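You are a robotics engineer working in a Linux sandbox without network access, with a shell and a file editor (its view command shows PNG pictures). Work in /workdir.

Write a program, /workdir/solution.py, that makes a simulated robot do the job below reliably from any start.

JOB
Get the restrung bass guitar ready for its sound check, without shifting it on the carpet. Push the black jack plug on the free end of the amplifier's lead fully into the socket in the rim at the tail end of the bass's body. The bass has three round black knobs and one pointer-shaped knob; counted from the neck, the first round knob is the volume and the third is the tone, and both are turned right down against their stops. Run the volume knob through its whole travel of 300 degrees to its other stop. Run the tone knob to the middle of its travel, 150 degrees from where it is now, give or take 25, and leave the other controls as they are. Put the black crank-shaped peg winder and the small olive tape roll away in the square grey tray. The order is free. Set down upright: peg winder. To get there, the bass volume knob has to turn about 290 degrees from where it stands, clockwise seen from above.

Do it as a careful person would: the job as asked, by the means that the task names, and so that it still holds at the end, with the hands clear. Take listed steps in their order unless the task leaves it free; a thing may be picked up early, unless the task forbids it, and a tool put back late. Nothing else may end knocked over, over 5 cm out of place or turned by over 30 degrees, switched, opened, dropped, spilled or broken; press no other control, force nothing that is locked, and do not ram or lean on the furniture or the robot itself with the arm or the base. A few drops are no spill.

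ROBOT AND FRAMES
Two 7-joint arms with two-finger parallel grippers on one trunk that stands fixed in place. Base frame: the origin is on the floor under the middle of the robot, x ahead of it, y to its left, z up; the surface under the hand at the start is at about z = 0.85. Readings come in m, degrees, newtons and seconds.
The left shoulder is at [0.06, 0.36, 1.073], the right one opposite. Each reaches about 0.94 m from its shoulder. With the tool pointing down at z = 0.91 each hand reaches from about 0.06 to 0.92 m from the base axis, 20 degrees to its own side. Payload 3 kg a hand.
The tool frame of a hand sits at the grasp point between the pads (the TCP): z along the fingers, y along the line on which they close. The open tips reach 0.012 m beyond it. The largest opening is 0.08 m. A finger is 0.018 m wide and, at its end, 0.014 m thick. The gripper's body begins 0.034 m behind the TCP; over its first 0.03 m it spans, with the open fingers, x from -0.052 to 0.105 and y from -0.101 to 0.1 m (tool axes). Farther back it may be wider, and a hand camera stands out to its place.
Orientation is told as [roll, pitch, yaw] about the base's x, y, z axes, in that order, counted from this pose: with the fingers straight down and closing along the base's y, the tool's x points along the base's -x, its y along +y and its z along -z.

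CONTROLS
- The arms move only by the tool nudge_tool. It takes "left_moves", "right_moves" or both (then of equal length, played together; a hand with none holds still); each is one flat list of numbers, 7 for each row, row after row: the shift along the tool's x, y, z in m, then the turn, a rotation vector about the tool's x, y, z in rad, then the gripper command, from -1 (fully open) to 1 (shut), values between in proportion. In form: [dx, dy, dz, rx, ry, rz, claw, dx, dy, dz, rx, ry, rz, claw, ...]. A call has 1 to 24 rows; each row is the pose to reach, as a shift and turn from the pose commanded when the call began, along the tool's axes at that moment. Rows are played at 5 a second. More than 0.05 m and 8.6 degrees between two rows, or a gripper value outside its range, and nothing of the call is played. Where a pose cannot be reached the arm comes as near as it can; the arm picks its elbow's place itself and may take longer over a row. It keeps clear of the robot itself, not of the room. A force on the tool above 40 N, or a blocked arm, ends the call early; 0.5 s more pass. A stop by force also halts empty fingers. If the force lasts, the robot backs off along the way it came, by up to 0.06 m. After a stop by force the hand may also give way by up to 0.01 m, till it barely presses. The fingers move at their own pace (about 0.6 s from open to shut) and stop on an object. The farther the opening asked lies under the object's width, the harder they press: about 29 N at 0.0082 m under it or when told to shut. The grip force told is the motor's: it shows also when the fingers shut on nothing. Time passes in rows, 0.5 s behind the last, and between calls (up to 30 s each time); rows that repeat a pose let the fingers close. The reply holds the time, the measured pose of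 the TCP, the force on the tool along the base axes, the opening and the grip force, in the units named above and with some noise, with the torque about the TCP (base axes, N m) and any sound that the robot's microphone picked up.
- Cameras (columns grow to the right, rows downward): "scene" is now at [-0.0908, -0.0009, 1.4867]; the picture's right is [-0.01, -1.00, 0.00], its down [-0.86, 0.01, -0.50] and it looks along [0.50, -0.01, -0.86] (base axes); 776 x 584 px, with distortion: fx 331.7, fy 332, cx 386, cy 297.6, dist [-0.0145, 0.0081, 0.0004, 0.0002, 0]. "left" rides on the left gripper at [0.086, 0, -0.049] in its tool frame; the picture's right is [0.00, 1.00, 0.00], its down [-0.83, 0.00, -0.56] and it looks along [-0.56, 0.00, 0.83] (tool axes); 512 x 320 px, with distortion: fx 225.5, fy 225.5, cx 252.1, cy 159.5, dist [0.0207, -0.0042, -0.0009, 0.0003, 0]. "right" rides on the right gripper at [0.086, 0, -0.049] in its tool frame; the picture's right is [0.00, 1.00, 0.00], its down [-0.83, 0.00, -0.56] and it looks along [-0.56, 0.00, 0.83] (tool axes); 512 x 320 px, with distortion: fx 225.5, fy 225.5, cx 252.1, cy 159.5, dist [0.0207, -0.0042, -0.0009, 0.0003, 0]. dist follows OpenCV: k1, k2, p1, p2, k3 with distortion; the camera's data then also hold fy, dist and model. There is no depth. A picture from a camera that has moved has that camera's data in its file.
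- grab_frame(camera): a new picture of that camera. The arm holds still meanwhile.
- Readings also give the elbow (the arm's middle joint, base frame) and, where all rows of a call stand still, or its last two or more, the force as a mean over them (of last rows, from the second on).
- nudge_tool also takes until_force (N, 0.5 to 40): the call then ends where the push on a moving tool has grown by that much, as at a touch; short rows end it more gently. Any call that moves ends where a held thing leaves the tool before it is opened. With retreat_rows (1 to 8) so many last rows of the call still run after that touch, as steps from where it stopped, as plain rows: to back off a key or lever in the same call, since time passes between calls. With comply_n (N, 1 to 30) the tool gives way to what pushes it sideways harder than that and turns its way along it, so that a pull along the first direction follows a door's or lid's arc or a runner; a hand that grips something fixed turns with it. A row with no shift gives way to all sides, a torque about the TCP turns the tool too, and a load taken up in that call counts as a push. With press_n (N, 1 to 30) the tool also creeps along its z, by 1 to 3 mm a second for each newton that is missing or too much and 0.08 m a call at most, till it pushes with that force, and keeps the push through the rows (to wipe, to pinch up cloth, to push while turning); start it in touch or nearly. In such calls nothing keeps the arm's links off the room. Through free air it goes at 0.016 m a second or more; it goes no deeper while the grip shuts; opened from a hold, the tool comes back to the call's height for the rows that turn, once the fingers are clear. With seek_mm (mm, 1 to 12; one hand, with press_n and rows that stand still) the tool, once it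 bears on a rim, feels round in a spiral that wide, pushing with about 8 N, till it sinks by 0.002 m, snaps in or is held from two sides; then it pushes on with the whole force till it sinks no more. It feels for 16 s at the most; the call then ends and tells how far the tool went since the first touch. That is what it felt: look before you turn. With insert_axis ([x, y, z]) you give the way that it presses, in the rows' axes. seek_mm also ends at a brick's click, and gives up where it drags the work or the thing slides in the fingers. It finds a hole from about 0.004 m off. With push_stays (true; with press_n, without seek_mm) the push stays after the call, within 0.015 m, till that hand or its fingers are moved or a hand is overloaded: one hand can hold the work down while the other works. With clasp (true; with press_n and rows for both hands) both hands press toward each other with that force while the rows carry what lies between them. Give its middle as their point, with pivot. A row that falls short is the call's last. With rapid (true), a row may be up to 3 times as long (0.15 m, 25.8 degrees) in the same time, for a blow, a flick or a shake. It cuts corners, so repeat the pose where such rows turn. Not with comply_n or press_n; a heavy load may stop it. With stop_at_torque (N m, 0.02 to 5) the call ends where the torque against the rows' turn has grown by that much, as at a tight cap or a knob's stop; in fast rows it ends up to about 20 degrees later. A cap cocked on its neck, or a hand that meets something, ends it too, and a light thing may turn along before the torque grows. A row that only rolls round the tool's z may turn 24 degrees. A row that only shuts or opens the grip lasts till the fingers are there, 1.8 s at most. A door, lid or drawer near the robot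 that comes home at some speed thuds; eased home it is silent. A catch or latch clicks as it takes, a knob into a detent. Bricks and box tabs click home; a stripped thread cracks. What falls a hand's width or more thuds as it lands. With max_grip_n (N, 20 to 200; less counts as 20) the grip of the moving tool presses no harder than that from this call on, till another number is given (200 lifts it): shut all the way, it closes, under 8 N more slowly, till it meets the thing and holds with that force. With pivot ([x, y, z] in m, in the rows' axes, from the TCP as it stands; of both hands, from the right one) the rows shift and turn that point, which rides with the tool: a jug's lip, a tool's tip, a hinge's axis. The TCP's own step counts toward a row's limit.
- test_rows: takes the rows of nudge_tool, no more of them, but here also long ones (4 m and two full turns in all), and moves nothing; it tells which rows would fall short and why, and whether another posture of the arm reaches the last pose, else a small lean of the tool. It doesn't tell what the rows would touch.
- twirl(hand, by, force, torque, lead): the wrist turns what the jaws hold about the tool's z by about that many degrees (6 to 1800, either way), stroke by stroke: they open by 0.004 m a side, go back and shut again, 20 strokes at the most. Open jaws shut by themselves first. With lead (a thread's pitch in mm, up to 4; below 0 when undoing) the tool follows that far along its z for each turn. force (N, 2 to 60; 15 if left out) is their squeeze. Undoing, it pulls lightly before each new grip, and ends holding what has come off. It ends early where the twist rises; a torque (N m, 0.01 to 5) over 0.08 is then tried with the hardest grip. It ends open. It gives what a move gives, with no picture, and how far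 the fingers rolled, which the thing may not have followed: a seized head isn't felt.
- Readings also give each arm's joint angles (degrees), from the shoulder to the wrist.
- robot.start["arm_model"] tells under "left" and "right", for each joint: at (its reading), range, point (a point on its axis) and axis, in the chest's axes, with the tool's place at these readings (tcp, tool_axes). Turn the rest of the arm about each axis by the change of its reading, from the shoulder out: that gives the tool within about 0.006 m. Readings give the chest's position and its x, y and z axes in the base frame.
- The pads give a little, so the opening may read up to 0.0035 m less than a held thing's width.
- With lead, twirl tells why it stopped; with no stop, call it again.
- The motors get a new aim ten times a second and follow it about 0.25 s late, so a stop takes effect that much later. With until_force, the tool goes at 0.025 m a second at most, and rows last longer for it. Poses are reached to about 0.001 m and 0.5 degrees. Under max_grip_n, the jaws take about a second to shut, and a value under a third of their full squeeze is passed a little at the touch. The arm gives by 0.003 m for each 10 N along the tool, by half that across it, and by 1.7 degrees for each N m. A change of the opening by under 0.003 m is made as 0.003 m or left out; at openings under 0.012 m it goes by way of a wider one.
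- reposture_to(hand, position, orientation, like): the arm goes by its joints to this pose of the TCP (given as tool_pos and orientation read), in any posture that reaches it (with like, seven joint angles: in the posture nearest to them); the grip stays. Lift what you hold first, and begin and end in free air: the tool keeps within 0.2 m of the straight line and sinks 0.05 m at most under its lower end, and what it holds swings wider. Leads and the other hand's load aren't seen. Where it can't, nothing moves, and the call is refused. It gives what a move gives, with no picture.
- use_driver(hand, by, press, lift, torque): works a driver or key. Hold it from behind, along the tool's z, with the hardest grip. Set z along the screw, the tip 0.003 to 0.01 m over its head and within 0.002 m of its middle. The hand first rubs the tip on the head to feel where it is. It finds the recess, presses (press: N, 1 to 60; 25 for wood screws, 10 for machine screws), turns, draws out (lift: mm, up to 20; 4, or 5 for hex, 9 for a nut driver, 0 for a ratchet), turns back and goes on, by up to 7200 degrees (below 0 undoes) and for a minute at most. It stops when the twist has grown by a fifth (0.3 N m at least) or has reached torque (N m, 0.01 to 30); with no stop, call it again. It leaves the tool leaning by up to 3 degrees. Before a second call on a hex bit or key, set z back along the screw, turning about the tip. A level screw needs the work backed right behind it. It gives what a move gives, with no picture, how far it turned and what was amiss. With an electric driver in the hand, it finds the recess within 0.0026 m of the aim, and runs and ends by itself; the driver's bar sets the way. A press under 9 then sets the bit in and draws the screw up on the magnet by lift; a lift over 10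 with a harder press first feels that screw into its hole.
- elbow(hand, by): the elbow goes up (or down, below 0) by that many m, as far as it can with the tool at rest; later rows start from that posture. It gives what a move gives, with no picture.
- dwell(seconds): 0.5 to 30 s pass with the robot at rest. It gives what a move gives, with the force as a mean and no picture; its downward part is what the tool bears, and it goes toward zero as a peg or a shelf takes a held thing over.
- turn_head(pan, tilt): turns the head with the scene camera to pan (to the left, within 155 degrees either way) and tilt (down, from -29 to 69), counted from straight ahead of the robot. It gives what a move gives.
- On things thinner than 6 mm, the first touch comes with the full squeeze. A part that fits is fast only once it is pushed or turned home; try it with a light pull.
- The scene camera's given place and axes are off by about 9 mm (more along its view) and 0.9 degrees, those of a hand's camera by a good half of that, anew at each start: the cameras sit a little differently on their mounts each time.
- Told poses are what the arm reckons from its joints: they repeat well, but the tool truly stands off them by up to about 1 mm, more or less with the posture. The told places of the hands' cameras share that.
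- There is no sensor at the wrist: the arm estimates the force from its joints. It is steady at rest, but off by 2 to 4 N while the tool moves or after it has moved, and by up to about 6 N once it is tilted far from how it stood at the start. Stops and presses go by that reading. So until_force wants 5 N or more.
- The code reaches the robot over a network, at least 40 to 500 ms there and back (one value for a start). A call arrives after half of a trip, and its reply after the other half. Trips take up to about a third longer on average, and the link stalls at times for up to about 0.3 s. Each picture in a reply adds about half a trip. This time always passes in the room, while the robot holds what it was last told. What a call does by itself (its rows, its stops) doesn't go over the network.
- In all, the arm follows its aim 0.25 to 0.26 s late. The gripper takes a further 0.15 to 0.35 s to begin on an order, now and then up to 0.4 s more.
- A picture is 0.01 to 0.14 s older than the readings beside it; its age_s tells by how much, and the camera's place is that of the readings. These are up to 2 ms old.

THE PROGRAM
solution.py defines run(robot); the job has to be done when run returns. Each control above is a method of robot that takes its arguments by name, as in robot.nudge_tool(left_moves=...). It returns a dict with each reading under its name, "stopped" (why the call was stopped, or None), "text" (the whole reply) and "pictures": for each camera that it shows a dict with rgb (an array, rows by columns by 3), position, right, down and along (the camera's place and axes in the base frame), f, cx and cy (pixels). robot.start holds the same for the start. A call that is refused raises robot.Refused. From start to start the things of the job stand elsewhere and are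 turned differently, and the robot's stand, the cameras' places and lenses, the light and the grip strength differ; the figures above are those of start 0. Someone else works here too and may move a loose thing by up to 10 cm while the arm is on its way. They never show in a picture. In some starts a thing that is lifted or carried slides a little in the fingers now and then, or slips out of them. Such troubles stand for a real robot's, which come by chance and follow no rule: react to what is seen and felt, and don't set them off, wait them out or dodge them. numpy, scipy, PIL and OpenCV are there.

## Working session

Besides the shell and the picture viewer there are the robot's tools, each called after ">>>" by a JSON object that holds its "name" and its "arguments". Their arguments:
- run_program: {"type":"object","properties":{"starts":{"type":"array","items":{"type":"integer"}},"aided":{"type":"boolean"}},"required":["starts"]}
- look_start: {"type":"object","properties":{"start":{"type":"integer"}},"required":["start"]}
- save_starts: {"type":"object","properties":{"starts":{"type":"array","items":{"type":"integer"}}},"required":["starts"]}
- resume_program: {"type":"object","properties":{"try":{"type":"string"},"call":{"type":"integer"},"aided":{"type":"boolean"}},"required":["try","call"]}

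Start 0 reads:
clock: 0.0
left_tool_pos: [0.4853, 0.0064, 1.3083]
left_orientation: [0.0, 0.0, 0.0]
left_contact_force: [0.0, 0.0, 0.0]
left_moment: [0.0, 0.0, 0.0]
left_finger_gap: 0.0799
left_grasp_force: 0.0
left_joint angles: [30.6, 2.2, 9.5, 80.7, -0.4, 97.1, 40.0]
left_elbow: [0.1331, 0.301, 1.3861]
right_tool_pos: [0.3583, -0.4491, 1.2811]
right_orientation: [0.0, 0.0, 0.0]
right_contact_force: [0.0, 0.0, 0.0]
right_moment: [0.0, 0.0, 0.0]
right_finger_gap: 0.0799
right_grasp_force: 0.1
right_joint angles: [-4.6, -42.3, -7.2, 125.3, -4.9, 96.7, -10.5]
right_elbow: [-0.0921, -0.3581, 1.3619]
chest position: [0.0003, -0.0001, 1.073]
chest axes: [[1.0, 0.0, 0.0], [0.0, 1.0, 0.0], [0.0, 0.0, 1.0]]
head pan, tilt: [-0.6, 59.9]
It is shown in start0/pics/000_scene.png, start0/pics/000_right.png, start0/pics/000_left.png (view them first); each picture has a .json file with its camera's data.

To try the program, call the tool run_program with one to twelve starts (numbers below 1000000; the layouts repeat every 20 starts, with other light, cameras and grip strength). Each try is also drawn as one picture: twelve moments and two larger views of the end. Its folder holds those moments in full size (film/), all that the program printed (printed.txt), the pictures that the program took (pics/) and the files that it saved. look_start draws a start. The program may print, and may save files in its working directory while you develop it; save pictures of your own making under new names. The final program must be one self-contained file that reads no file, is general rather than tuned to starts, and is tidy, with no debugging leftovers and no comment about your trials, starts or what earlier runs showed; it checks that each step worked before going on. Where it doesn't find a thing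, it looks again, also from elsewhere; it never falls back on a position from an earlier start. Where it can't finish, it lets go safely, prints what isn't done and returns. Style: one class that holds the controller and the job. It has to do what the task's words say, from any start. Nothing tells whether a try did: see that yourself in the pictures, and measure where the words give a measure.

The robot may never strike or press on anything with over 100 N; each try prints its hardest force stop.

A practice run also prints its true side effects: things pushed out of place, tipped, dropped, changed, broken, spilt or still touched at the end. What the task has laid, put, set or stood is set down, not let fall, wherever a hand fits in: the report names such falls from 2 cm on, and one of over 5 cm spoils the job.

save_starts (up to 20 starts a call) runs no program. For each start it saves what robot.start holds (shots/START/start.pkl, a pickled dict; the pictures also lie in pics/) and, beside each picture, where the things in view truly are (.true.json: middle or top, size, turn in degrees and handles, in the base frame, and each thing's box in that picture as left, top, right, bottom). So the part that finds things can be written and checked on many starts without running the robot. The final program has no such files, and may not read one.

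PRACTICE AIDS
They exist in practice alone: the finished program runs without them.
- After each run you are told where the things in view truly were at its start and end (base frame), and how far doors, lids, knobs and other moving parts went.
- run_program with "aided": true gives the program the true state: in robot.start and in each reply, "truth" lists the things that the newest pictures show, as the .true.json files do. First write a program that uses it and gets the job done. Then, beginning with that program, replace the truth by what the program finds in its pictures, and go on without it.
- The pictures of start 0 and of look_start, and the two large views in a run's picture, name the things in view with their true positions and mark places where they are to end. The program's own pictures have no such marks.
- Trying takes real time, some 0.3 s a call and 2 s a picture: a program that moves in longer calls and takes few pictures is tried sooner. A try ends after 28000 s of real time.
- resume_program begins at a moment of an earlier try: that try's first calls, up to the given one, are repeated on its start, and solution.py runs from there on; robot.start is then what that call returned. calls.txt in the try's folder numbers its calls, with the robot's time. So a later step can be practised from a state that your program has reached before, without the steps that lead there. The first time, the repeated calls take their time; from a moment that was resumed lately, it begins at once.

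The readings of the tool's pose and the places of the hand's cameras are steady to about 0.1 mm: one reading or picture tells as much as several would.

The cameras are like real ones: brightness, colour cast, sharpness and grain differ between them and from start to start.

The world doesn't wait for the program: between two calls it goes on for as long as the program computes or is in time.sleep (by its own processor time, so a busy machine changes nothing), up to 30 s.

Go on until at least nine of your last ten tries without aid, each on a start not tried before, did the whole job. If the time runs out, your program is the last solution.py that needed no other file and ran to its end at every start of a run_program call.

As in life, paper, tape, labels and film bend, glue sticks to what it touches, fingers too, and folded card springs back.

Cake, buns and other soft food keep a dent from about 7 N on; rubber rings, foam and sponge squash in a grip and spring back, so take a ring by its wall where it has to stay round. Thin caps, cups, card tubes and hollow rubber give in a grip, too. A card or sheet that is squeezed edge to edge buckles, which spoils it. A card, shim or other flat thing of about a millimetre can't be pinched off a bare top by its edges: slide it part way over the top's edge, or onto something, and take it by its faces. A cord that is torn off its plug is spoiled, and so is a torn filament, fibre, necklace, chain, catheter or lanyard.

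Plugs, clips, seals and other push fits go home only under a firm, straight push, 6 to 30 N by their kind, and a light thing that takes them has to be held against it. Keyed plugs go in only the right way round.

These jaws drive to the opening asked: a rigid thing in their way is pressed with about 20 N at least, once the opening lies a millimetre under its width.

```bash
cd /workdir; ls -laR . | head -50; for f in start0/pics/*.json; do echo $f; cat $f; echo; done; nproc; free -g; python3 -V; pip list 2>/dev/null
```

```text
.:
total 16
drwxr-xr-x  4 agent agent 4096 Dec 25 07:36 .
drwxr-xr-x 22 root  root  4096 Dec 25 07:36 ..
drwxr-xr-x  2 agent agent 4096 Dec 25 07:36 pics
drwxr-xr-x  3 agent agent 4096 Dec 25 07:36 start0

./pics:
total 8
drwxr-xr-x 2 agent agent 4096 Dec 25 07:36 .
drwxr-xr-x 4 agent agent 4096 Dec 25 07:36 ..

./start0:
total 12
drwxr-xr-x 3 agent agent 4096 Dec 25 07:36 .
drwxr-xr-x 4 agent agent 4096 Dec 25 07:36 ..
drwxr-xr-x 2 agent agent 4096 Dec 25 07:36 pics

./start0/pics:
total 1100
drwxr-xr-x 2 agent agent   4096 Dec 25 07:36 .
drwxr-xr-x 3 agent agent   4096 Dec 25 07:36 ..
-rw-r--r-- 1 agent agent    274 Jan  1  1970 000_left.json
-rw-r--r-- 1 agent agent 253455 Jan  1  1970 000_left.png
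-rw-r--r-- 1 agent agent    275 Jan  1  1970 000_right.json
-rw-r--r-- 1 agent agent 236168 Jan  1  1970 000_right.png
-rw-r--r-- 1 agent agent    276 Jan  1  1970 000_scene.json
-rw-r--r-- 1 agent agent 611009 Jan  1  1970 000_scene.png
start0/pics/000_left.json
{"position": [0.3985, 0.005, 1.3588], "right": [-0.0017, 1.0, -0.002], "down": [0.8266, 0.0025, 0.5628], "along": [0.5628, -0.0006, -0.8266], "f": 225.5, "cx": 252.1, "cy": 159.5, "fy": 225.5, "dist": [0.0207, -0.0042, -0.0009, 0.0003, 0], "model": "radial", "age_s": 0.035}
start0/pics/000_right.json
{"position": [0.2728, -0.4469, 1.3295], "right": [-0.001, 1.0, -0.0012], "down": [0.8271, 0.0015, 0.562], "along": [0.5619, -0.0005, -0.8272], "f": 225.5, "cx": 252.1, "cy": 159.5, "fy": 225.5, "dist": [0.0207, -0.0042, -0.0009, 0.0003, 0], "model": "radial", "age_s": 0.035}
start0/pics/000_scene.json
{"position": [-0.0908, -0.0009, 1.4867], "right": [-0.0113, -0.9999, 0.0], "down": [-0.8648, 0.0097, -0.502], "along": [0.502, -0.0057, -0.8649], "f": 331.7, "cx": 386.0, "cy": 297.6, "fy": 332.0, "dist": [-0.0145, 0.0081, 0.0004, 0.0002, 0], "model": "radial", "age_s": 0.05}
2
               total        used        free      shared  buff/cache   available
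Mem:               3           0           3           0           0           3
Swap:              0           0           0
Python 3.13.15
```

View /workdir/start0/pics/000_scene.png

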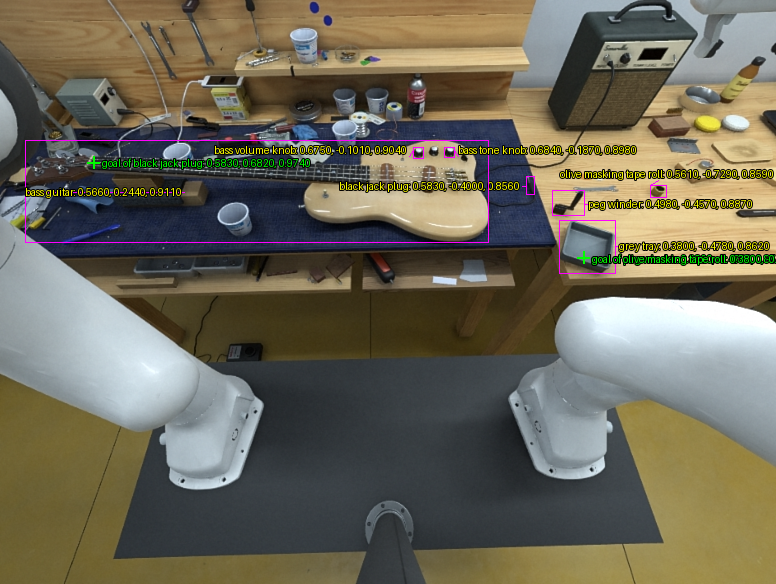

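View /workdir/start0/pics/000_right.png

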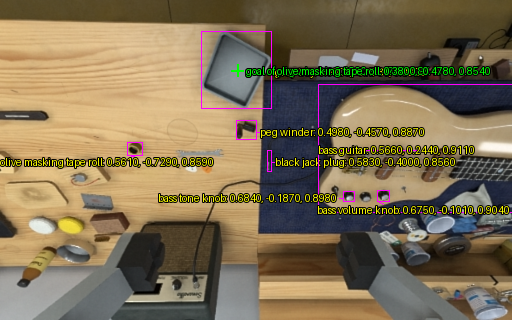

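View /workdir/start0/pics/000_left.png

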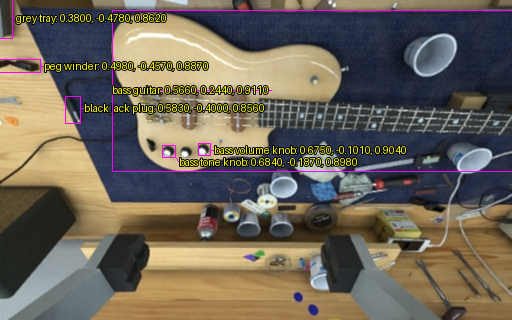

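>>> {"name": "save_starts", "arguments": {"starts": [0,1,2,3,4,5,6,7,8,9,10,11,12,13,14,15,16,17,18,19]}}

```text
shots/0: start.pkl, pics/000_scene.true.json, pics/000_right.true.json, pics/000_left.true.json
shots/1: start.pkl, pics/000_scene.true.json, pics/000_right.true.json, pics/000_left.true.json
shots/2: start.pkl, pics/000_scene.true.json, pics/000_right.true.json, pics/000_left.true.json
shots/3: start.pkl, pics/000_scene.true.json, pics/000_right.true.json, pics/000_left.true.json
shots/4: start.pkl, pics/000_scene.true.json, pics/000_right.true.json, pics/000_left.true.json
shots/5: start.pkl, pics/000_scene.true.json, pics/000_right.true.json, pics/000_left.true.json
shots/6: start.pkl, pics/000_scene.true.json, pics/000_right.true.json, pics/000_left.true.json
shots/7: start.pkl, pics/000_scene.true.json, pics/000_right.true.json, pics/000_left.true.json
shots/8: start.pkl, pics/000_scene.true.json, pics/000_right.true.json, pics/000_left.true.json
shots/9: start.pkl, pics/000_scene.true.json, pics/000_right.true.json, pics/000_left.true.json
shots/10: start.pkl, pics/000_scene.true.json, pics/000_right.true.json, pics/000_left.true.json
shots/11: start.pkl, pics/000_scene.true.json, pics/000_right.true.json, pics/000_left.true.json
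shots/12: start.pkl, pics/000_scene.true.json, pics/000_right.true.json, pics/000_left.true.json
shots/13: start.pkl, pics/000_scene.true.json, pics/000_right.true.json, pics/000_left.true.json
shots/14: start.pkl, pics/000_scene.true.json, pics/000_right.true.json, pics/000_left.true.json
shots/15: start.pkl, pics/000_scene.true.json, pics/000_right.true.json, pics/000_left.true.json
shots/16: start.pkl, pics/000_scene.true.json, pics/000_right.true.json, pics/000_left.true.json
shots/17: start.pkl, pics/000_scene.true.json, pics/000_right.true.json, pics/000_left.true.json
shots/18: start.pkl, pics/000_scene.true.json, pics/000_right.true.json, pics/000_left.true.json
shots/19: start.pkl, pics/000_scene.true.json, pics/000_right.true.json, pics/000_left.true.json
```

```bash
cd /workdir; python3 -c "
import json,pickle
for s in range(20):
    d=pickle.load(open(f'shots/{s}/start.pkl','rb'))
    print('---',s,d['left_tool_pos'],d['right_tool_pos'],d['head pan, tilt'],d['chest position'], d['pictures']['scene']['position'])
    seen={}
    for c in ['scene','right','left']:
        t=json.load(open(f'shots/{s}/pics/000_{c}.true.json'))
        for th in t['things']:
            k=(th['name'],'top' in th)
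            if k not in seen: seen[k]=[th,[]]
            seen[k][1].append(c[0])
    for k,(th,cs) in seen.items():
        if k[1]: continue
        print('  ',th['name'],th.get('centre'),th.get('size',''),th.get('yaw',''),th.get('tilt',''),th.get('foot_top_z',''),th.get('axis',''),th.get('now',''),''.join(cs))
"
python3 -c "
from PIL import Image
for k in range(5):
    im=Image.new('RGB',(1552,660))
    for i in range(4):
        a=Image.open(f'shots/{k*4+i}/pics/000_scene.png').crop((0,0,776,330))
        im.paste(a,((i%2)*776,(i//2)*330))
    im.save(f'/tmp/m{k}.png')
"
```

```text
--- 0 [0.4853, 0.0064, 1.3083] [0.3583, -0.4491, 1.2811] [-0.6, 59.9] [0.0003, -0.0001, 1.073] [-9.0800e-02 -9.0000e-04  1.4867e+00]
   black jack plug [0.583, -0.4, 0.856] [0.012, 0.012, 0.034] -90.0 90 [0.85, 0.863]   srl
   bass guitar [0.566, 0.244, 0.911] [0.812, 0.06, 0.956] 38.0 93 [0.834, 0.988]   srl
   bass volume knob [0.675, -0.101, 0.904]     [0.0, 0.08, -1.0] 0.0 srl
   bass tone knob [0.684, -0.187, 0.898]     [0.0, 0.08, -1.0] 0.0 srl
   peg winder [0.498, -0.457, 0.887] [0.044, 0.014, 0.074] -111.0 0 [0.85, 0.924]   srl
   olive masking tape roll [0.561, -0.729, 0.859] [0.027, 0.027, 0.018] 15.0 0 [0.85, 0.868]   srl
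   grey tray [0.38, -0.478, 0.862] [0.11, 0.1, 0.025] -26.0 0 [0.85, 0.875]   srl
--- 1 [0.5595, -0.0097, 1.233] [0.4718, -0.4723, 1.2421] [5.0, 57.2] [-0.0, 0.0001, 1.0731] [-0.0876  0.0067  1.4901]
   black jack plug [0.583, -0.35, 0.856] [0.012, 0.012, 0.034] -90.0 90 [0.85, 0.863]   srl
   bass guitar [0.567, 0.294, 0.911] [0.812, 0.06, 0.956] 38.0 93 [0.834, 0.988]   srl
   bass volume knob [0.675, -0.052, 0.904]     [0.0, 0.08, -1.0] 0.0 srl
   bass tone knob [0.684, -0.137, 0.898]     [0.0, 0.08, -1.0] 0.0 srl
   peg winder [0.512, -0.539, 0.887] [0.044, 0.014, 0.074] 160.0 0 [0.85, 0.924]   srl
   olive masking tape roll [0.609, -0.44, 0.859] [0.027, 0.027, 0.018] 68.0 0 [0.85, 0.868]   srl
   pickup selector switch [0.508, 0.182, 0.927]     [1.0, -0.01, 0.0] 0.0 srl
   bass boost knob [0.684, -0.095, 0.901]     [0.0, 0.08, -1.0] 20.0 srl
   silver jack plug [0.808, -0.526, 1.053] [0.012, 0.012, 0.034] -90.0 90 [1.047, 1.059]   srl
   filter pointer knob [0.668, -0.176, 0.894]     [0.0, 0.08, -1.0] 135.0 srl
   grey tray [0.361, -0.426, 0.862] [0.11, 0.1, 0.025] -16.0 0 [0.85, 0.875]   srl
   amplifier volume knob [0.82, -0.572, 1.053]     [1.0, 0.0, 0.0] 0.0 srl
   pot nut spanner [0.58, -0.525, 0.851] [0.12, 0.022, 0.003] -88.0 0 [0.85, 0.853]   srl
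   instrument lead [0.654, -0.369, 0.886]       srl
   orange guitar pick [0.628, -0.515, 0.851] [0.03, 0.024, 0.001] -122.0 0 [0.85, 0.851]   srl
--- 2 [0.5602, -0.0067, 1.2316] [0.3558, -0.4845, 1.2413] [-2.5, 53.3] [-0.0, 0.0001, 1.073] [-0.0826 -0.0035  1.4955]
   black jack plug [0.633, -0.4, 0.856] [0.012, 0.012, 0.034] -90.0 90 [0.85, 0.863]   srl
   bass guitar [0.617, 0.244, 0.911] [0.812, 0.06, 0.956] 38.0 93 [0.834, 0.988]   srl
   bass volume knob [0.725, -0.102, 0.904]     [0.0, 0.08, -1.0] 0.0 srl
   bass tone knob [0.734, -0.187, 0.898]     [0.0, 0.08, -1.0] 0.0 srl
   peg winder [0.516, -0.648, 0.887] [0.044, 0.014, 0.074] -163.0 0 [0.85, 0.924]   srl
   olive masking tape roll [0.401, -0.727, 0.859] [0.027, 0.027, 0.018] 46.0 0 [0.85, 0.868]   srl
   pickup selector switch [0.558, 0.132, 0.927]     [1.0, -0.01, 0.0] 0.0 srl
   bass boost knob [0.734, -0.145, 0.901]     [0.0, 0.08, -1.0] 20.0 srl
   grey tray [0.485, -0.537, 0.862] [0.11, 0.1, 0.025] 37.0 0 [0.85, 0.875]   srl
   filter pointer knob [0.718, -0.226, 0.894]     [0.0, 0.08, -1.0] 135.0 srl
--- 3 [0.5217, 0.0267, 1.293] [0.4707, -0.4834, 1.2668] [3.1, 57.7] [-0.0001, -0.0001, 1.073] [-0.088   0.0042  1.4896]
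   black jack plug [0.583, -0.35, 0.856] [0.012, 0.012, 0.034] -90.0 90 [0.85, 0.863]   srl
   bass guitar [0.567, 0.294, 0.911] [0.812, 0.06, 0.956] 38.0 93 [0.834, 0.988]   srl
   bass volume knob [0.675, -0.052, 0.904]     [0.0, 0.08, -1.0] 0.0 srl
   bass tone knob [0.684, -0.137, 0.898]     [0.0, 0.08, -1.0] 0.0 srl
   peg winder [0.458, -0.418, 0.887] [0.044, 0.014, 0.074] 8.0 0 [0.85, 0.924]   srl
   olive masking tape roll [0.59, -0.652, 0.859] [0.027, 0.027, 0.018] 79.0 0 [0.85, 0.868]   srl
   pickup selector switch [0.508, 0.182, 0.927]     [1.0, -0.01, 0.0] 0.0 srl
   silver jack plug [0.808, -0.526, 1.053] [0.012, 0.012, 0.034] -90.0 90 [1.047, 1.059]   srl
   amplifier volume knob [0.82, -0.572, 1.053]     [1.0, 0.0, 0.0] 0.0 srl
   grey tray [0.388, -0.522, 0.862] [0.11, 0.1, 0.025] -80.0 0 [0.85, 0.875]   srl
   pot nut spanner [0.58, -0.525, 0.851] [0.12, 0.022, 0.003] -88.0 0 [0.85, 0.853]   srl
   instrument lead [0.654, -0.369, 0.886]       srl
   bass boost knob [0.684, -0.095, 0.901]     [0.0, 0.08, -1.0] 20.0 srl
   orange guitar pick [0.628, -0.515, 0.851] [0.03, 0.024, 0.001] -122.0 0 [0.85, 0.851]   srl
--- 4 [0.5372, -0.0402, 1.2557] [0.3655, -0.5491, 1.2296] [-2.8, 60.7] [0.0, 0.0001, 1.0728] [-0.092  -0.0035  1.4856]
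   black jack plug [0.633, -0.4, 0.856] [0.012, 0.012, 0.034] -90.0 90 [0.85, 0.863]   srl
   bass guitar [0.617, 0.244, 0.911] [0.812, 0.06, 0.956] 38.0 93 [0.834, 0.988]   srl
   bass volume knob [0.725, -0.102, 0.904]     [0.0, 0.08, -1.0] 0.0 srl
   bass tone knob [0.734, -0.187, 0.898]     [0.0, 0.08, -1.0] 0.0 srl
   peg winder [0.408, -0.469, 0.887] [0.044, 0.014, 0.074] -141.0 0 [0.85, 0.924]   srl
   olive masking tape roll [0.451, -0.77, 0.859] [0.027, 0.027, 0.018] -168.0 0 [0.85, 0.868]   srl
   pickup selector switch [0.558, 0.132, 0.927]     [1.0, -0.01, 0.0] 0.0 srl
   grey tray [0.466, -0.603, 0.862] [0.11, 0.1, 0.025] 130.0 0 [0.85, 0.875]   srl
   bass boost knob [0.734, -0.145, 0.901]     [0.0, 0.08, -1.0] 20.0 srl
   filter pointer knob [0.718, -0.226, 0.894]     [0.0, 0.08, -1.0] 135.0 srl
--- 5 [0.4831, -0.0371, 1.201] [0.4111, -0.5549, 1.2081] [1.3, 56.9] [-0.0, -0.0003, 1.0731] [-0.087   0.0017  1.4905]
   black jack plug [0.633, -0.35, 0.856] [0.012, 0.012, 0.034] -90.0 90 [0.85, 0.863]   srl
   bass guitar [0.617, 0.294, 0.911] [0.812, 0.06, 0.956] 38.0 93 [0.834, 0.988]   srl
   bass volume knob [0.725, -0.052, 0.904]     [0.0, 0.08, -1.0] 0.0 srl
   bass tone knob [0.734, -0.137, 0.898]     [0.0, 0.08, -1.0] 0.0 srl
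   peg winder [0.42, -0.411, 0.887] [0.044, 0.014, 0.074] -122.0 0 [0.85, 0.924]   srl
   olive masking tape roll [0.483, -0.668, 0.859] [0.027, 0.027, 0.018] 93.0 0 [0.85, 0.868]   srl
   pickup selector switch [0.558, 0.182, 0.927]     [1.0, -0.01, 0.0] 0.0 srl
   bass boost knob [0.734, -0.095, 0.901]     [0.0, 0.08, -1.0] 20.0 srl
   filter pointer knob [0.718, -0.176, 0.894]     [0.0, 0.08, -1.0] 135.0 srl
   grey tray [0.583, -0.695, 0.862] [0.11, 0.1, 0.025] -89.0 0 [0.85, 0.875]   srl
   pot nut spanner [0.63, -0.525, 0.851] [0.12, 0.022, 0.003] -88.0 0 [0.85, 0.853]   srl
   white guitar pick [0.678, -0.555, 0.851] [0.03, 0.024, 0.001] -86.0 0 [0.85, 0.851]   srl
   orange guitar pick [0.678, -0.515, 0.851] [0.03, 0.024, 0.001] -122.0 0 [0.85, 0.851]   srl
--- 6 [0.4823, -0.0529, 1.2329] [0.39, -0.4504, 1.2623] [-1.7, 57.3] [0.0001, 0.0, 1.073] [-0.0875 -0.0023  1.49  ]
   black jack plug [0.633, -0.4, 0.856] [0.012, 0.012, 0.034] -90.0 90 [0.85, 0.863]   srl
   bass guitar [0.616, 0.244, 0.911] [0.812, 0.06, 0.956] 38.0 93 [0.834, 0.988]   srl
   bass volume knob [0.725, -0.101, 0.904]     [0.0, 0.08, -1.0] 0.0 srl
   bass tone knob [0.734, -0.187, 0.898]     [0.0, 0.08, -1.0] 0.0 srl
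   peg winder [0.5, -0.444, 0.887] [0.044, 0.014, 0.074] 60.0 0 [0.85, 0.924]   srl
   olive masking tape roll [0.66, -0.655, 0.859] [0.027, 0.027, 0.018] 83.0 0 [0.85, 0.868]   srl
   pickup selector switch [0.558, 0.132, 0.927]     [1.0, -0.01, 0.0] 0.0 srl
   bass boost knob [0.734, -0.144, 0.901]     [0.0, 0.08, -1.0] 20.0 srl
   filter pointer knob [0.718, -0.225, 0.894]     [0.0, 0.08, -1.0] 135.0 srl
--- 7 [0.4051, -0.0677, 1.2981] [0.3335, -0.4346, 1.2835] [-2.4, 59.3] [0.0, -0.0, 1.073] [-0.0901 -0.0031  1.4874]
   black jack plug [0.633, -0.4, 0.856] [0.012, 0.012, 0.034] -90.0 90 [0.85, 0.863]   srl
   bass guitar [0.617, 0.244, 0.911] [0.812, 0.06, 0.956] 38.0 93 [0.834, 0.988]   srl
   bass volume knob [0.725, -0.102, 0.904]     [0.0, 0.08, -1.0] 0.0 srl
   bass tone knob [0.734, -0.187, 0.898]     [0.0, 0.08, -1.0] 0.0 srl
   peg winder [0.526, -0.46, 0.887] [0.044, 0.014, 0.074] -123.0 0 [0.85, 0.924]   srl
   olive masking tape roll [0.786, -0.748, 0.859] [0.027, 0.027, 0.018] 141.0 0 [0.85, 0.868]   srl
--- 8 [0.4826, -0.0522, 1.292] [0.4157, -0.4378, 1.2024] [-1.3, 53.5] [0.0001, -0.0001, 1.0729] [-0.0828 -0.0018  1.4952]
   black jack plug [0.583, -0.4, 0.856] [0.012, 0.012, 0.034] -90.0 90 [0.85, 0.863]   srl
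   bass guitar [0.567, 0.244, 0.911] [0.812, 0.06, 0.956] 38.0 93 [0.834, 0.988]   srl
   bass volume knob [0.675, -0.102, 0.904]     [0.0, 0.08, -1.0] 0.0 srl
   bass tone knob [0.684, -0.187, 0.898]     [0.0, 0.08, -1.0] 0.0 srl
   peg winder [0.662, -0.442, 0.887] [0.044, 0.014, 0.074] 68.0 0 [0.85, 0.924]   srl
   olive masking tape roll [0.54, -0.62, 0.859] [0.027, 0.027, 0.018] 107.0 0 [0.85, 0.868]   srl
   instrument lead [0.655, -0.423, 0.886]       srl
   pickup selector switch [0.508, 0.132, 0.927]     [1.0, -0.01, 0.0] 0.0 srl
   pot nut spanner [0.58, -0.575, 0.851] [0.12, 0.022, 0.003] -88.0 0 [0.85, 0.853]   srl
   orange guitar pick [0.628, -0.565, 0.851] [0.03, 0.024, 0.001] -122.0 0 [0.85, 0.851]   srl
   white guitar pick [0.628, -0.605, 0.851] [0.03, 0.024, 0.001] -86.0 0 [0.85, 0.851]   srl
   silver jack plug [0.808, -0.576, 1.053] [0.012, 0.012, 0.034] -90.0 90 [1.047, 1.059]   srl
   bass boost knob [0.684, -0.145, 0.901]     [0.0, 0.08, -1.0] 20.0 srl
--- 9 [0.4804, -0.0675, 1.2811] [0.3514, -0.5145, 1.236] [-3.4, 57.7] [0.0001, 0.0001, 1.0731] [-0.0881 -0.0045  1.4895]
   black jack plug [0.633, -0.4, 0.856] [0.012, 0.012, 0.034] -90.0 90 [0.85, 0.863]   srl
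   bass guitar [0.617, 0.244, 0.911] [0.812, 0.06, 0.956] 38.0 93 [0.834, 0.988]   srl
   bass volume knob [0.725, -0.102, 0.904]     [0.0, 0.08, -1.0] 0.0 srl
   bass tone knob [0.734, -0.187, 0.898]     [0.0, 0.08, -1.0] 0.0 srl
   peg winder [0.697, -0.486, 0.887] [0.044, 0.014, 0.074] 5.0 0 [0.85, 0.924]   srl
   olive masking tape roll [0.477, -0.469, 0.859] [0.027, 0.027, 0.018] 154.0 0 [0.85, 0.868]   srl
   pickup selector switch [0.558, 0.132, 0.927]     [1.0, -0.01, 0.0] 0.0 srl
   grey tray [0.403, -0.74, 0.862] [0.11, 0.1, 0.025] 148.0 0 [0.85, 0.875]   srl
--- 10 [0.485, 0.0035, 1.3085] [0.4306, -0.5156, 1.2812] [2.3, 57.9] [0.0001, -0.0, 1.073] [-0.0883  0.003   1.4891]
   black jack plug [0.583, -0.3, 0.856] [0.012, 0.012, 0.034] -90.0 90 [0.85, 0.863]   srl
   bass guitar [0.567, 0.344, 0.911] [0.812, 0.06, 0.956] 38.0 93 [0.834, 0.988]   srl
   bass volume knob [0.675, -0.002, 0.904]     [0.0, 0.08, -1.0] 0.0 srl
   bass tone knob [0.684, -0.087, 0.898]     [0.0, 0.08, -1.0] 0.0 srl
   peg winder [0.47, -0.578, 0.887] [0.044, 0.014, 0.074] -96.0 0 [0.85, 0.924]   srl
   olive masking tape roll [0.388, -0.684, 0.859] [0.027, 0.027, 0.018] -114.0 0 [0.85, 0.868]   srl
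   pickup selector switch [0.509, 0.232, 0.927]     [1.0, -0.01, 0.0] 0.0 srl
   silver jack plug [0.808, -0.476, 1.053] [0.012, 0.012, 0.034] -90.0 90 [1.047, 1.059]   srl
--- 11 [0.4849, -0.0188, 1.2981] [0.4648, -0.5033, 1.3054] [-1.5, 57.7] [0.0, 0.0001, 1.0728] [-0.088  -0.0019  1.4895]
   black jack plug [0.583, -0.4, 0.856] [0.012, 0.012, 0.034] -90.0 90 [0.85, 0.863]   srl
   bass guitar [0.567, 0.244, 0.911] [0.812, 0.06, 0.956] 38.0 93 [0.834, 0.988]   srl
   bass volume knob [0.675, -0.102, 0.904]     [0.0, 0.08, -1.0] 0.0 srl
   bass tone knob [0.684, -0.187, 0.898]     [0.0, 0.08, -1.0] 0.0 srl
   peg winder [0.374, -0.674, 0.887] [0.044, 0.014, 0.074] -13.0 0 [0.85, 0.924]   srl
   olive masking tape roll [0.445, -0.743, 0.859] [0.027, 0.027, 0.018] 46.0 0 [0.85, 0.868]   srl
   pickup selector switch [0.508, 0.132, 0.927]     [1.0, -0.01, 0.0] 0.0 srl
   silver jack plug [0.808, -0.576, 1.053] [0.012, 0.012, 0.034] -90.0 90 [1.047, 1.059]   srl
--- 12 [0.4853, 0.0088, 1.2729] [0.415, -0.4684, 1.2176] [1.8, 59.8] [-0.0, 0.0001, 1.073] [-0.0907  0.0023  1.4868]
   black jack plug [0.583, -0.3, 0.856] [0.012, 0.012, 0.034] -90.0 90 [0.85, 0.863]   srl
   bass guitar [0.567, 0.344, 0.911] [0.812, 0.06, 0.956] 38.0 93 [0.834, 0.988]   srl
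   bass volume knob [0.675, -0.002, 0.904]     [0.0, 0.08, -1.0] 0.0 srl
   bass tone knob [0.684, -0.087, 0.898]     [0.0, 0.08, -1.0] 0.0 srl
   peg winder [0.443, -0.644, 0.887] [0.044, 0.014, 0.074] 81.0 0 [0.85, 0.924]   srl
   olive masking tape roll [0.341, -0.716, 0.859] [0.027, 0.027, 0.018] 162.0 0 [0.85, 0.868]   srl
   grey tray [0.356, -0.457, 0.862] [0.11, 0.1, 0.025] 69.0 0 [0.85, 0.875]   srl
   pot nut spanner [0.58, -0.475, 0.851] [0.12, 0.022, 0.003] -88.0 0 [0.85, 0.853]   srl
   pickup selector switch [0.509, 0.232, 0.927]     [1.0, -0.01, 0.0] 0.0 srl
   orange guitar pick [0.628, -0.465, 0.851] [0.03, 0.024, 0.001] -122.0 0 [0.85, 0.851]   srl
   bass boost knob [0.684, -0.045, 0.901]     [0.0, 0.08, -1.0] 20.0 srl
   white guitar pick [0.628, -0.505, 0.851] [0.03, 0.024, 0.001] -86.0 0 [0.85, 0.851]   srl
   silver jack plug [0.808, -0.476, 1.053] [0.012, 0.012, 0.034] -90.0 90 [1.047, 1.059]   srl
   instrument lead [0.654, -0.319, 0.886]       srl
   amplifier volume knob [0.82, -0.522, 1.053]     [1.0, 0.0, 0.0] 0.0 srl
--- 13 [0.4821, -0.0553, 1.28] [0.447, -0.5357, 1.2887] [1.5, 56.2] [0.0001, -0.0001, 1.0731] [-0.086   0.002   1.4916]
   black jack plug [0.583, -0.35, 0.856] [0.012, 0.012, 0.034] -90.0 90 [0.85, 0.863]   srl
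   bass guitar [0.566, 0.294, 0.911] [0.812, 0.06, 0.956] 38.0 93 [0.834, 0.988]   srl
   bass volume knob [0.675, -0.051, 0.904]     [0.0, 0.08, -1.0] 0.0 srl
   bass tone knob [0.684, -0.137, 0.898]     [0.0, 0.08, -1.0] 0.0 srl
   peg winder [0.621, -0.468, 0.887] [0.044, 0.014, 0.074] -178.0 0 [0.85, 0.924]   srl
   olive masking tape roll [0.527, -0.789, 0.859] [0.027, 0.027, 0.018] -124.0 0 [0.85, 0.868]   srl
   pickup selector switch [0.508, 0.182, 0.927]     [1.0, -0.01, 0.0] 0.0 srl
   bass boost knob [0.684, -0.094, 0.901]     [0.0, 0.08, -1.0] 20.0 srl
   silver jack plug [0.808, -0.526, 1.053] [0.012, 0.012, 0.034] -90.0 90 [1.047, 1.059]   srl
   amplifier volume knob [0.82, -0.572, 1.053]     [1.0, 0.0, 0.0] 0.0 srl
   filter pointer knob [0.668, -0.175, 0.894]     [0.0, 0.08, -1.0] 135.0 srl
--- 14 [0.4838, -0.0311, 1.2817] [0.4036, -0.4304, 1.215] [13.5, 60.3] [0.0, -0.0, 1.073] [-0.0933  0.0169  1.4862]
   black jack plug [0.533, -0.45, 0.856] [0.012, 0.012, 0.034] -90.0 90 [0.85, 0.863]   srl
   bass guitar [0.517, 0.194, 0.911] [0.812, 0.06, 0.956] 38.0 93 [0.834, 0.988]   srl
   bass volume knob [0.625, -0.152, 0.904]     [0.0, 0.08, -1.0] 0.0 srl
   bass tone knob [0.634, -0.237, 0.898]     [0.0, 0.08, -1.0] 0.0 srl
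   peg winder [0.492, -0.665, 0.887] [0.044, 0.014, 0.074] -176.0 0 [0.85, 0.924]   srl
   olive masking tape roll [0.415, -0.738, 0.859] [0.027, 0.027, 0.018] 132.0 0 [0.85, 0.868]   srl
   pickup selector switch [0.458, 0.082, 0.927]     [1.0, -0.01, 0.0] 0.0 srl
   grey tray [0.412, -0.557, 0.862] [0.11, 0.1, 0.025] -123.0 0 [0.85, 0.875]   srl
   instrument lead [0.604, -0.469, 0.886]       srl
   filter pointer knob [0.618, -0.276, 0.894]     [0.0, 0.08, -1.0] 135.0 srl
   pot nut spanner [0.53, -0.625, 0.851] [0.12, 0.022, 0.003] -88.0 0 [0.85, 0.853]   srl
   silver jack plug [0.758, -0.626, 1.053] [0.012, 0.012, 0.034] -90.0 90 [1.047, 1.059]   srl
   bass boost knob [0.634, -0.194, 0.901]     [0.0, 0.08, -1.0] 20.0 srl
   orange guitar pick [0.578, -0.615, 0.851] [0.03, 0.024, 0.001] -122.0 0 [0.85, 0.851]   srl
--- 15 [0.4832, -0.0424, 1.2844] [0.4657, -0.5127, 1.2356] [0.2, 61.9] [0.0, 0.0001, 1.0729] [-9.3500e-02  3.0000e-04  1.4842e+00]
   black jack plug [0.533, -0.35, 0.856] [0.012, 0.012, 0.034] -90.0 90 [0.85, 0.863]   srl
   bass guitar [0.516, 0.294, 0.911] [0.812, 0.06, 0.956] 38.0 93 [0.834, 0.988]   srl
   bass volume knob [0.625, -0.051, 0.904]     [0.0, 0.08, -1.0] 0.0 srl
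   bass tone knob [0.634, -0.137, 0.898]     [0.0, 0.08, -1.0] 0.0 srl
   peg winder [0.607, -0.551, 0.887] [0.044, 0.014, 0.074] -91.0 0 [0.85, 0.924]   srl
   olive masking tape roll [0.336, -0.791, 0.859] [0.027, 0.027, 0.018] 136.0 0 [0.85, 0.868]   srl
   silver jack plug [0.758, -0.526, 1.053] [0.012, 0.012, 0.034] -90.0 90 [1.047, 1.059]   srl
   amplifier volume knob [0.77, -0.572, 1.053]     [1.0, 0.0, 0.0] 0.0 srl
   grey tray [0.434, -0.553, 0.862] [0.11, 0.1, 0.025] -99.0 0 [0.85, 0.875]   srl
   pot nut spanner [0.53, -0.525, 0.851] [0.12, 0.022, 0.003] -88.0 0 [0.85, 0.853]   srl
   orange guitar pick [0.578, -0.515, 0.851] [0.03, 0.024, 0.001] -121.0 0 [0.85, 0.851]   srl
   white guitar pick [0.578, -0.555, 0.851] [0.03, 0.024, 0.001] -85.0 0 [0.85, 0.851]   srl
   instrument lead [0.604, -0.369, 0.886]       srl
   bass boost knob [0.634, -0.094, 0.901]     [0.0, 0.08, -1.0] 20.0 srl
   pickup selector switch [0.458, 0.182, 0.927]     [1.0, -0.01, 0.0] 0.0 srl
--- 16 [0.4852, 0.0064, 1.3049] [0.4376, -0.4529, 1.2694] [-0.6, 53.5] [-0.0001, 0.0001, 1.073] [-8.2800e-02 -8.0000e-04  1.4952e+00]
   black jack plug [0.683, -0.4, 0.856] [0.012, 0.012, 0.034] -90.0 90 [0.85, 0.863]   srl
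   bass guitar [0.666, 0.244, 0.911] [0.812, 0.06, 0.956] 38.0 93 [0.834, 0.988]   srl
   bass volume knob [0.775, -0.101, 0.904]     [0.0, 0.08, -1.0] 0.0 srl
   bass tone knob [0.784, -0.187, 0.898]     [0.0, 0.08, -1.0] 0.0 srl
   peg winder [0.683, -0.487, 0.887] [0.044, 0.014, 0.074] 39.0 0 [0.85, 0.924]   srl
   olive masking tape roll [0.441, -0.68, 0.859] [0.027, 0.027, 0.018] 99.0 0 [0.85, 0.868]   srl
   grey tray [0.469, -0.537, 0.862] [0.11, 0.1, 0.025] 24.0 0 [0.85, 0.875]   srl
--- 17 [0.4828, -0.0449, 1.2891] [0.4039, -0.522, 1.2984] [-1.6, 57.9] [-0.0, 0.0, 1.0731] [-0.0883 -0.0021  1.4892]
   black jack plug [0.583, -0.35, 0.856] [0.012, 0.012, 0.034] -90.0 90 [0.85, 0.863]   srl
   bass guitar [0.567, 0.294, 0.911] [0.812, 0.06, 0.956] 38.0 93 [0.834, 0.988]   srl
   bass volume knob [0.675, -0.052, 0.904]     [0.0, 0.08, -1.0] 0.0 srl
   bass tone knob [0.684, -0.137, 0.898]     [0.0, 0.08, -1.0] 0.0 srl
   peg winder [0.676, -0.621, 0.887] [0.044, 0.014, 0.074] 159.0 0 [0.85, 0.924]   srl
   olive masking tape roll [0.555, -0.843, 0.859] [0.027, 0.027, 0.018] 39.0 0 [0.85, 0.868]   srl
   pickup selector switch [0.508, 0.182, 0.927]     [1.0, -0.01, 0.0] 0.0 srl
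   bass boost knob [0.684, -0.095, 0.901]     [0.0, 0.08, -1.0] 20.0 srl
--- 18 [0.485, -0.0028, 1.2874] [0.3086, -0.4621, 1.2387] [-0.2, 58.6] [-0.0, 0.0, 1.0729] [-8.9100e-02 -3.0000e-04  1.4882e+00]
   black jack plug [0.583, -0.4, 0.856] [0.012, 0.012, 0.034] -90.0 90 [0.85, 0.863]   srl
   bass guitar [0.566, 0.244, 0.911] [0.812, 0.06, 0.956] 38.0 93 [0.834, 0.988]   srl
   bass volume knob [0.675, -0.101, 0.904]     [0.0, 0.08, -1.0] 0.0 srl
   bass tone knob [0.684, -0.187, 0.898]     [0.0, 0.08, -1.0] 0.0 srl
   peg winder [0.619, -0.671, 0.887] [0.044, 0.014, 0.074] -109.0 0 [0.85, 0.924]   srl
   olive masking tape roll [0.767, -0.668, 0.859] [0.027, 0.027, 0.018] 128.0 0 [0.85, 0.868]   srl
   pickup selector switch [0.508, 0.132, 0.927]     [1.0, -0.01, 0.0] 0.0 srl
--- 19 [0.5588, -0.0096, 1.2352] [0.4902, -0.4962, 1.2613] [0.9, 55.9] [-0.0, -0.0001, 1.0729] [-8.5700e-02  1.2000e-03  1.4919e+00]
   black jack plug [0.633, -0.35, 0.856] [0.012, 0.012, 0.034] -90.0 90 [0.85, 0.863]   srl
   bass guitar [0.616, 0.294, 0.911] [0.812, 0.06, 0.956] 38.0 93 [0.834, 0.988]   srl
   bass volume knob [0.725, -0.051, 0.904]     [0.0, 0.08, -1.0] 0.0 srl
   bass tone knob [0.734, -0.137, 0.898]     [0.0, 0.08, -1.0] 0.0 srl
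   peg winder [0.573, -0.687, 0.887] [0.044, 0.014, 0.074] 166.0 0 [0.85, 0.924]   srl
   olive masking tape roll [0.584, -0.726, 0.859] [0.027, 0.027, 0.018] -93.0 0 [0.85, 0.868]   srl
   pickup selector switch [0.558, 0.182, 0.927]     [1.0, -0.01, 0.0] 0.0 srl
   bass boost knob [0.734, -0.094, 0.901]     [0.0, 0.08, -1.0] 20.0 srl
   filter pointer knob [0.718, -0.175, 0.894]     [0.0, 0.08, -1.0] 135.0 srl
   grey tray [0.405, -0.536, 0.862] [0.11, 0.1, 0.025] -32.0 0 [0.85, 0.875]   srl
   silver jack plug [0.858, -0.526, 1.053] [0.012, 0.012, 0.034] -90.0 90 [1.047, 1.059]   srl
   pot nut spanner [0.63, -0.525, 0.851] [0.12, 0.022, 0.003] -88.0 0 [0.85, 0.853]   srl
   amplifier volume knob [0.87, -0.572, 1.053]     [1.0, 0.0, 0.0] 0.0 srl
```

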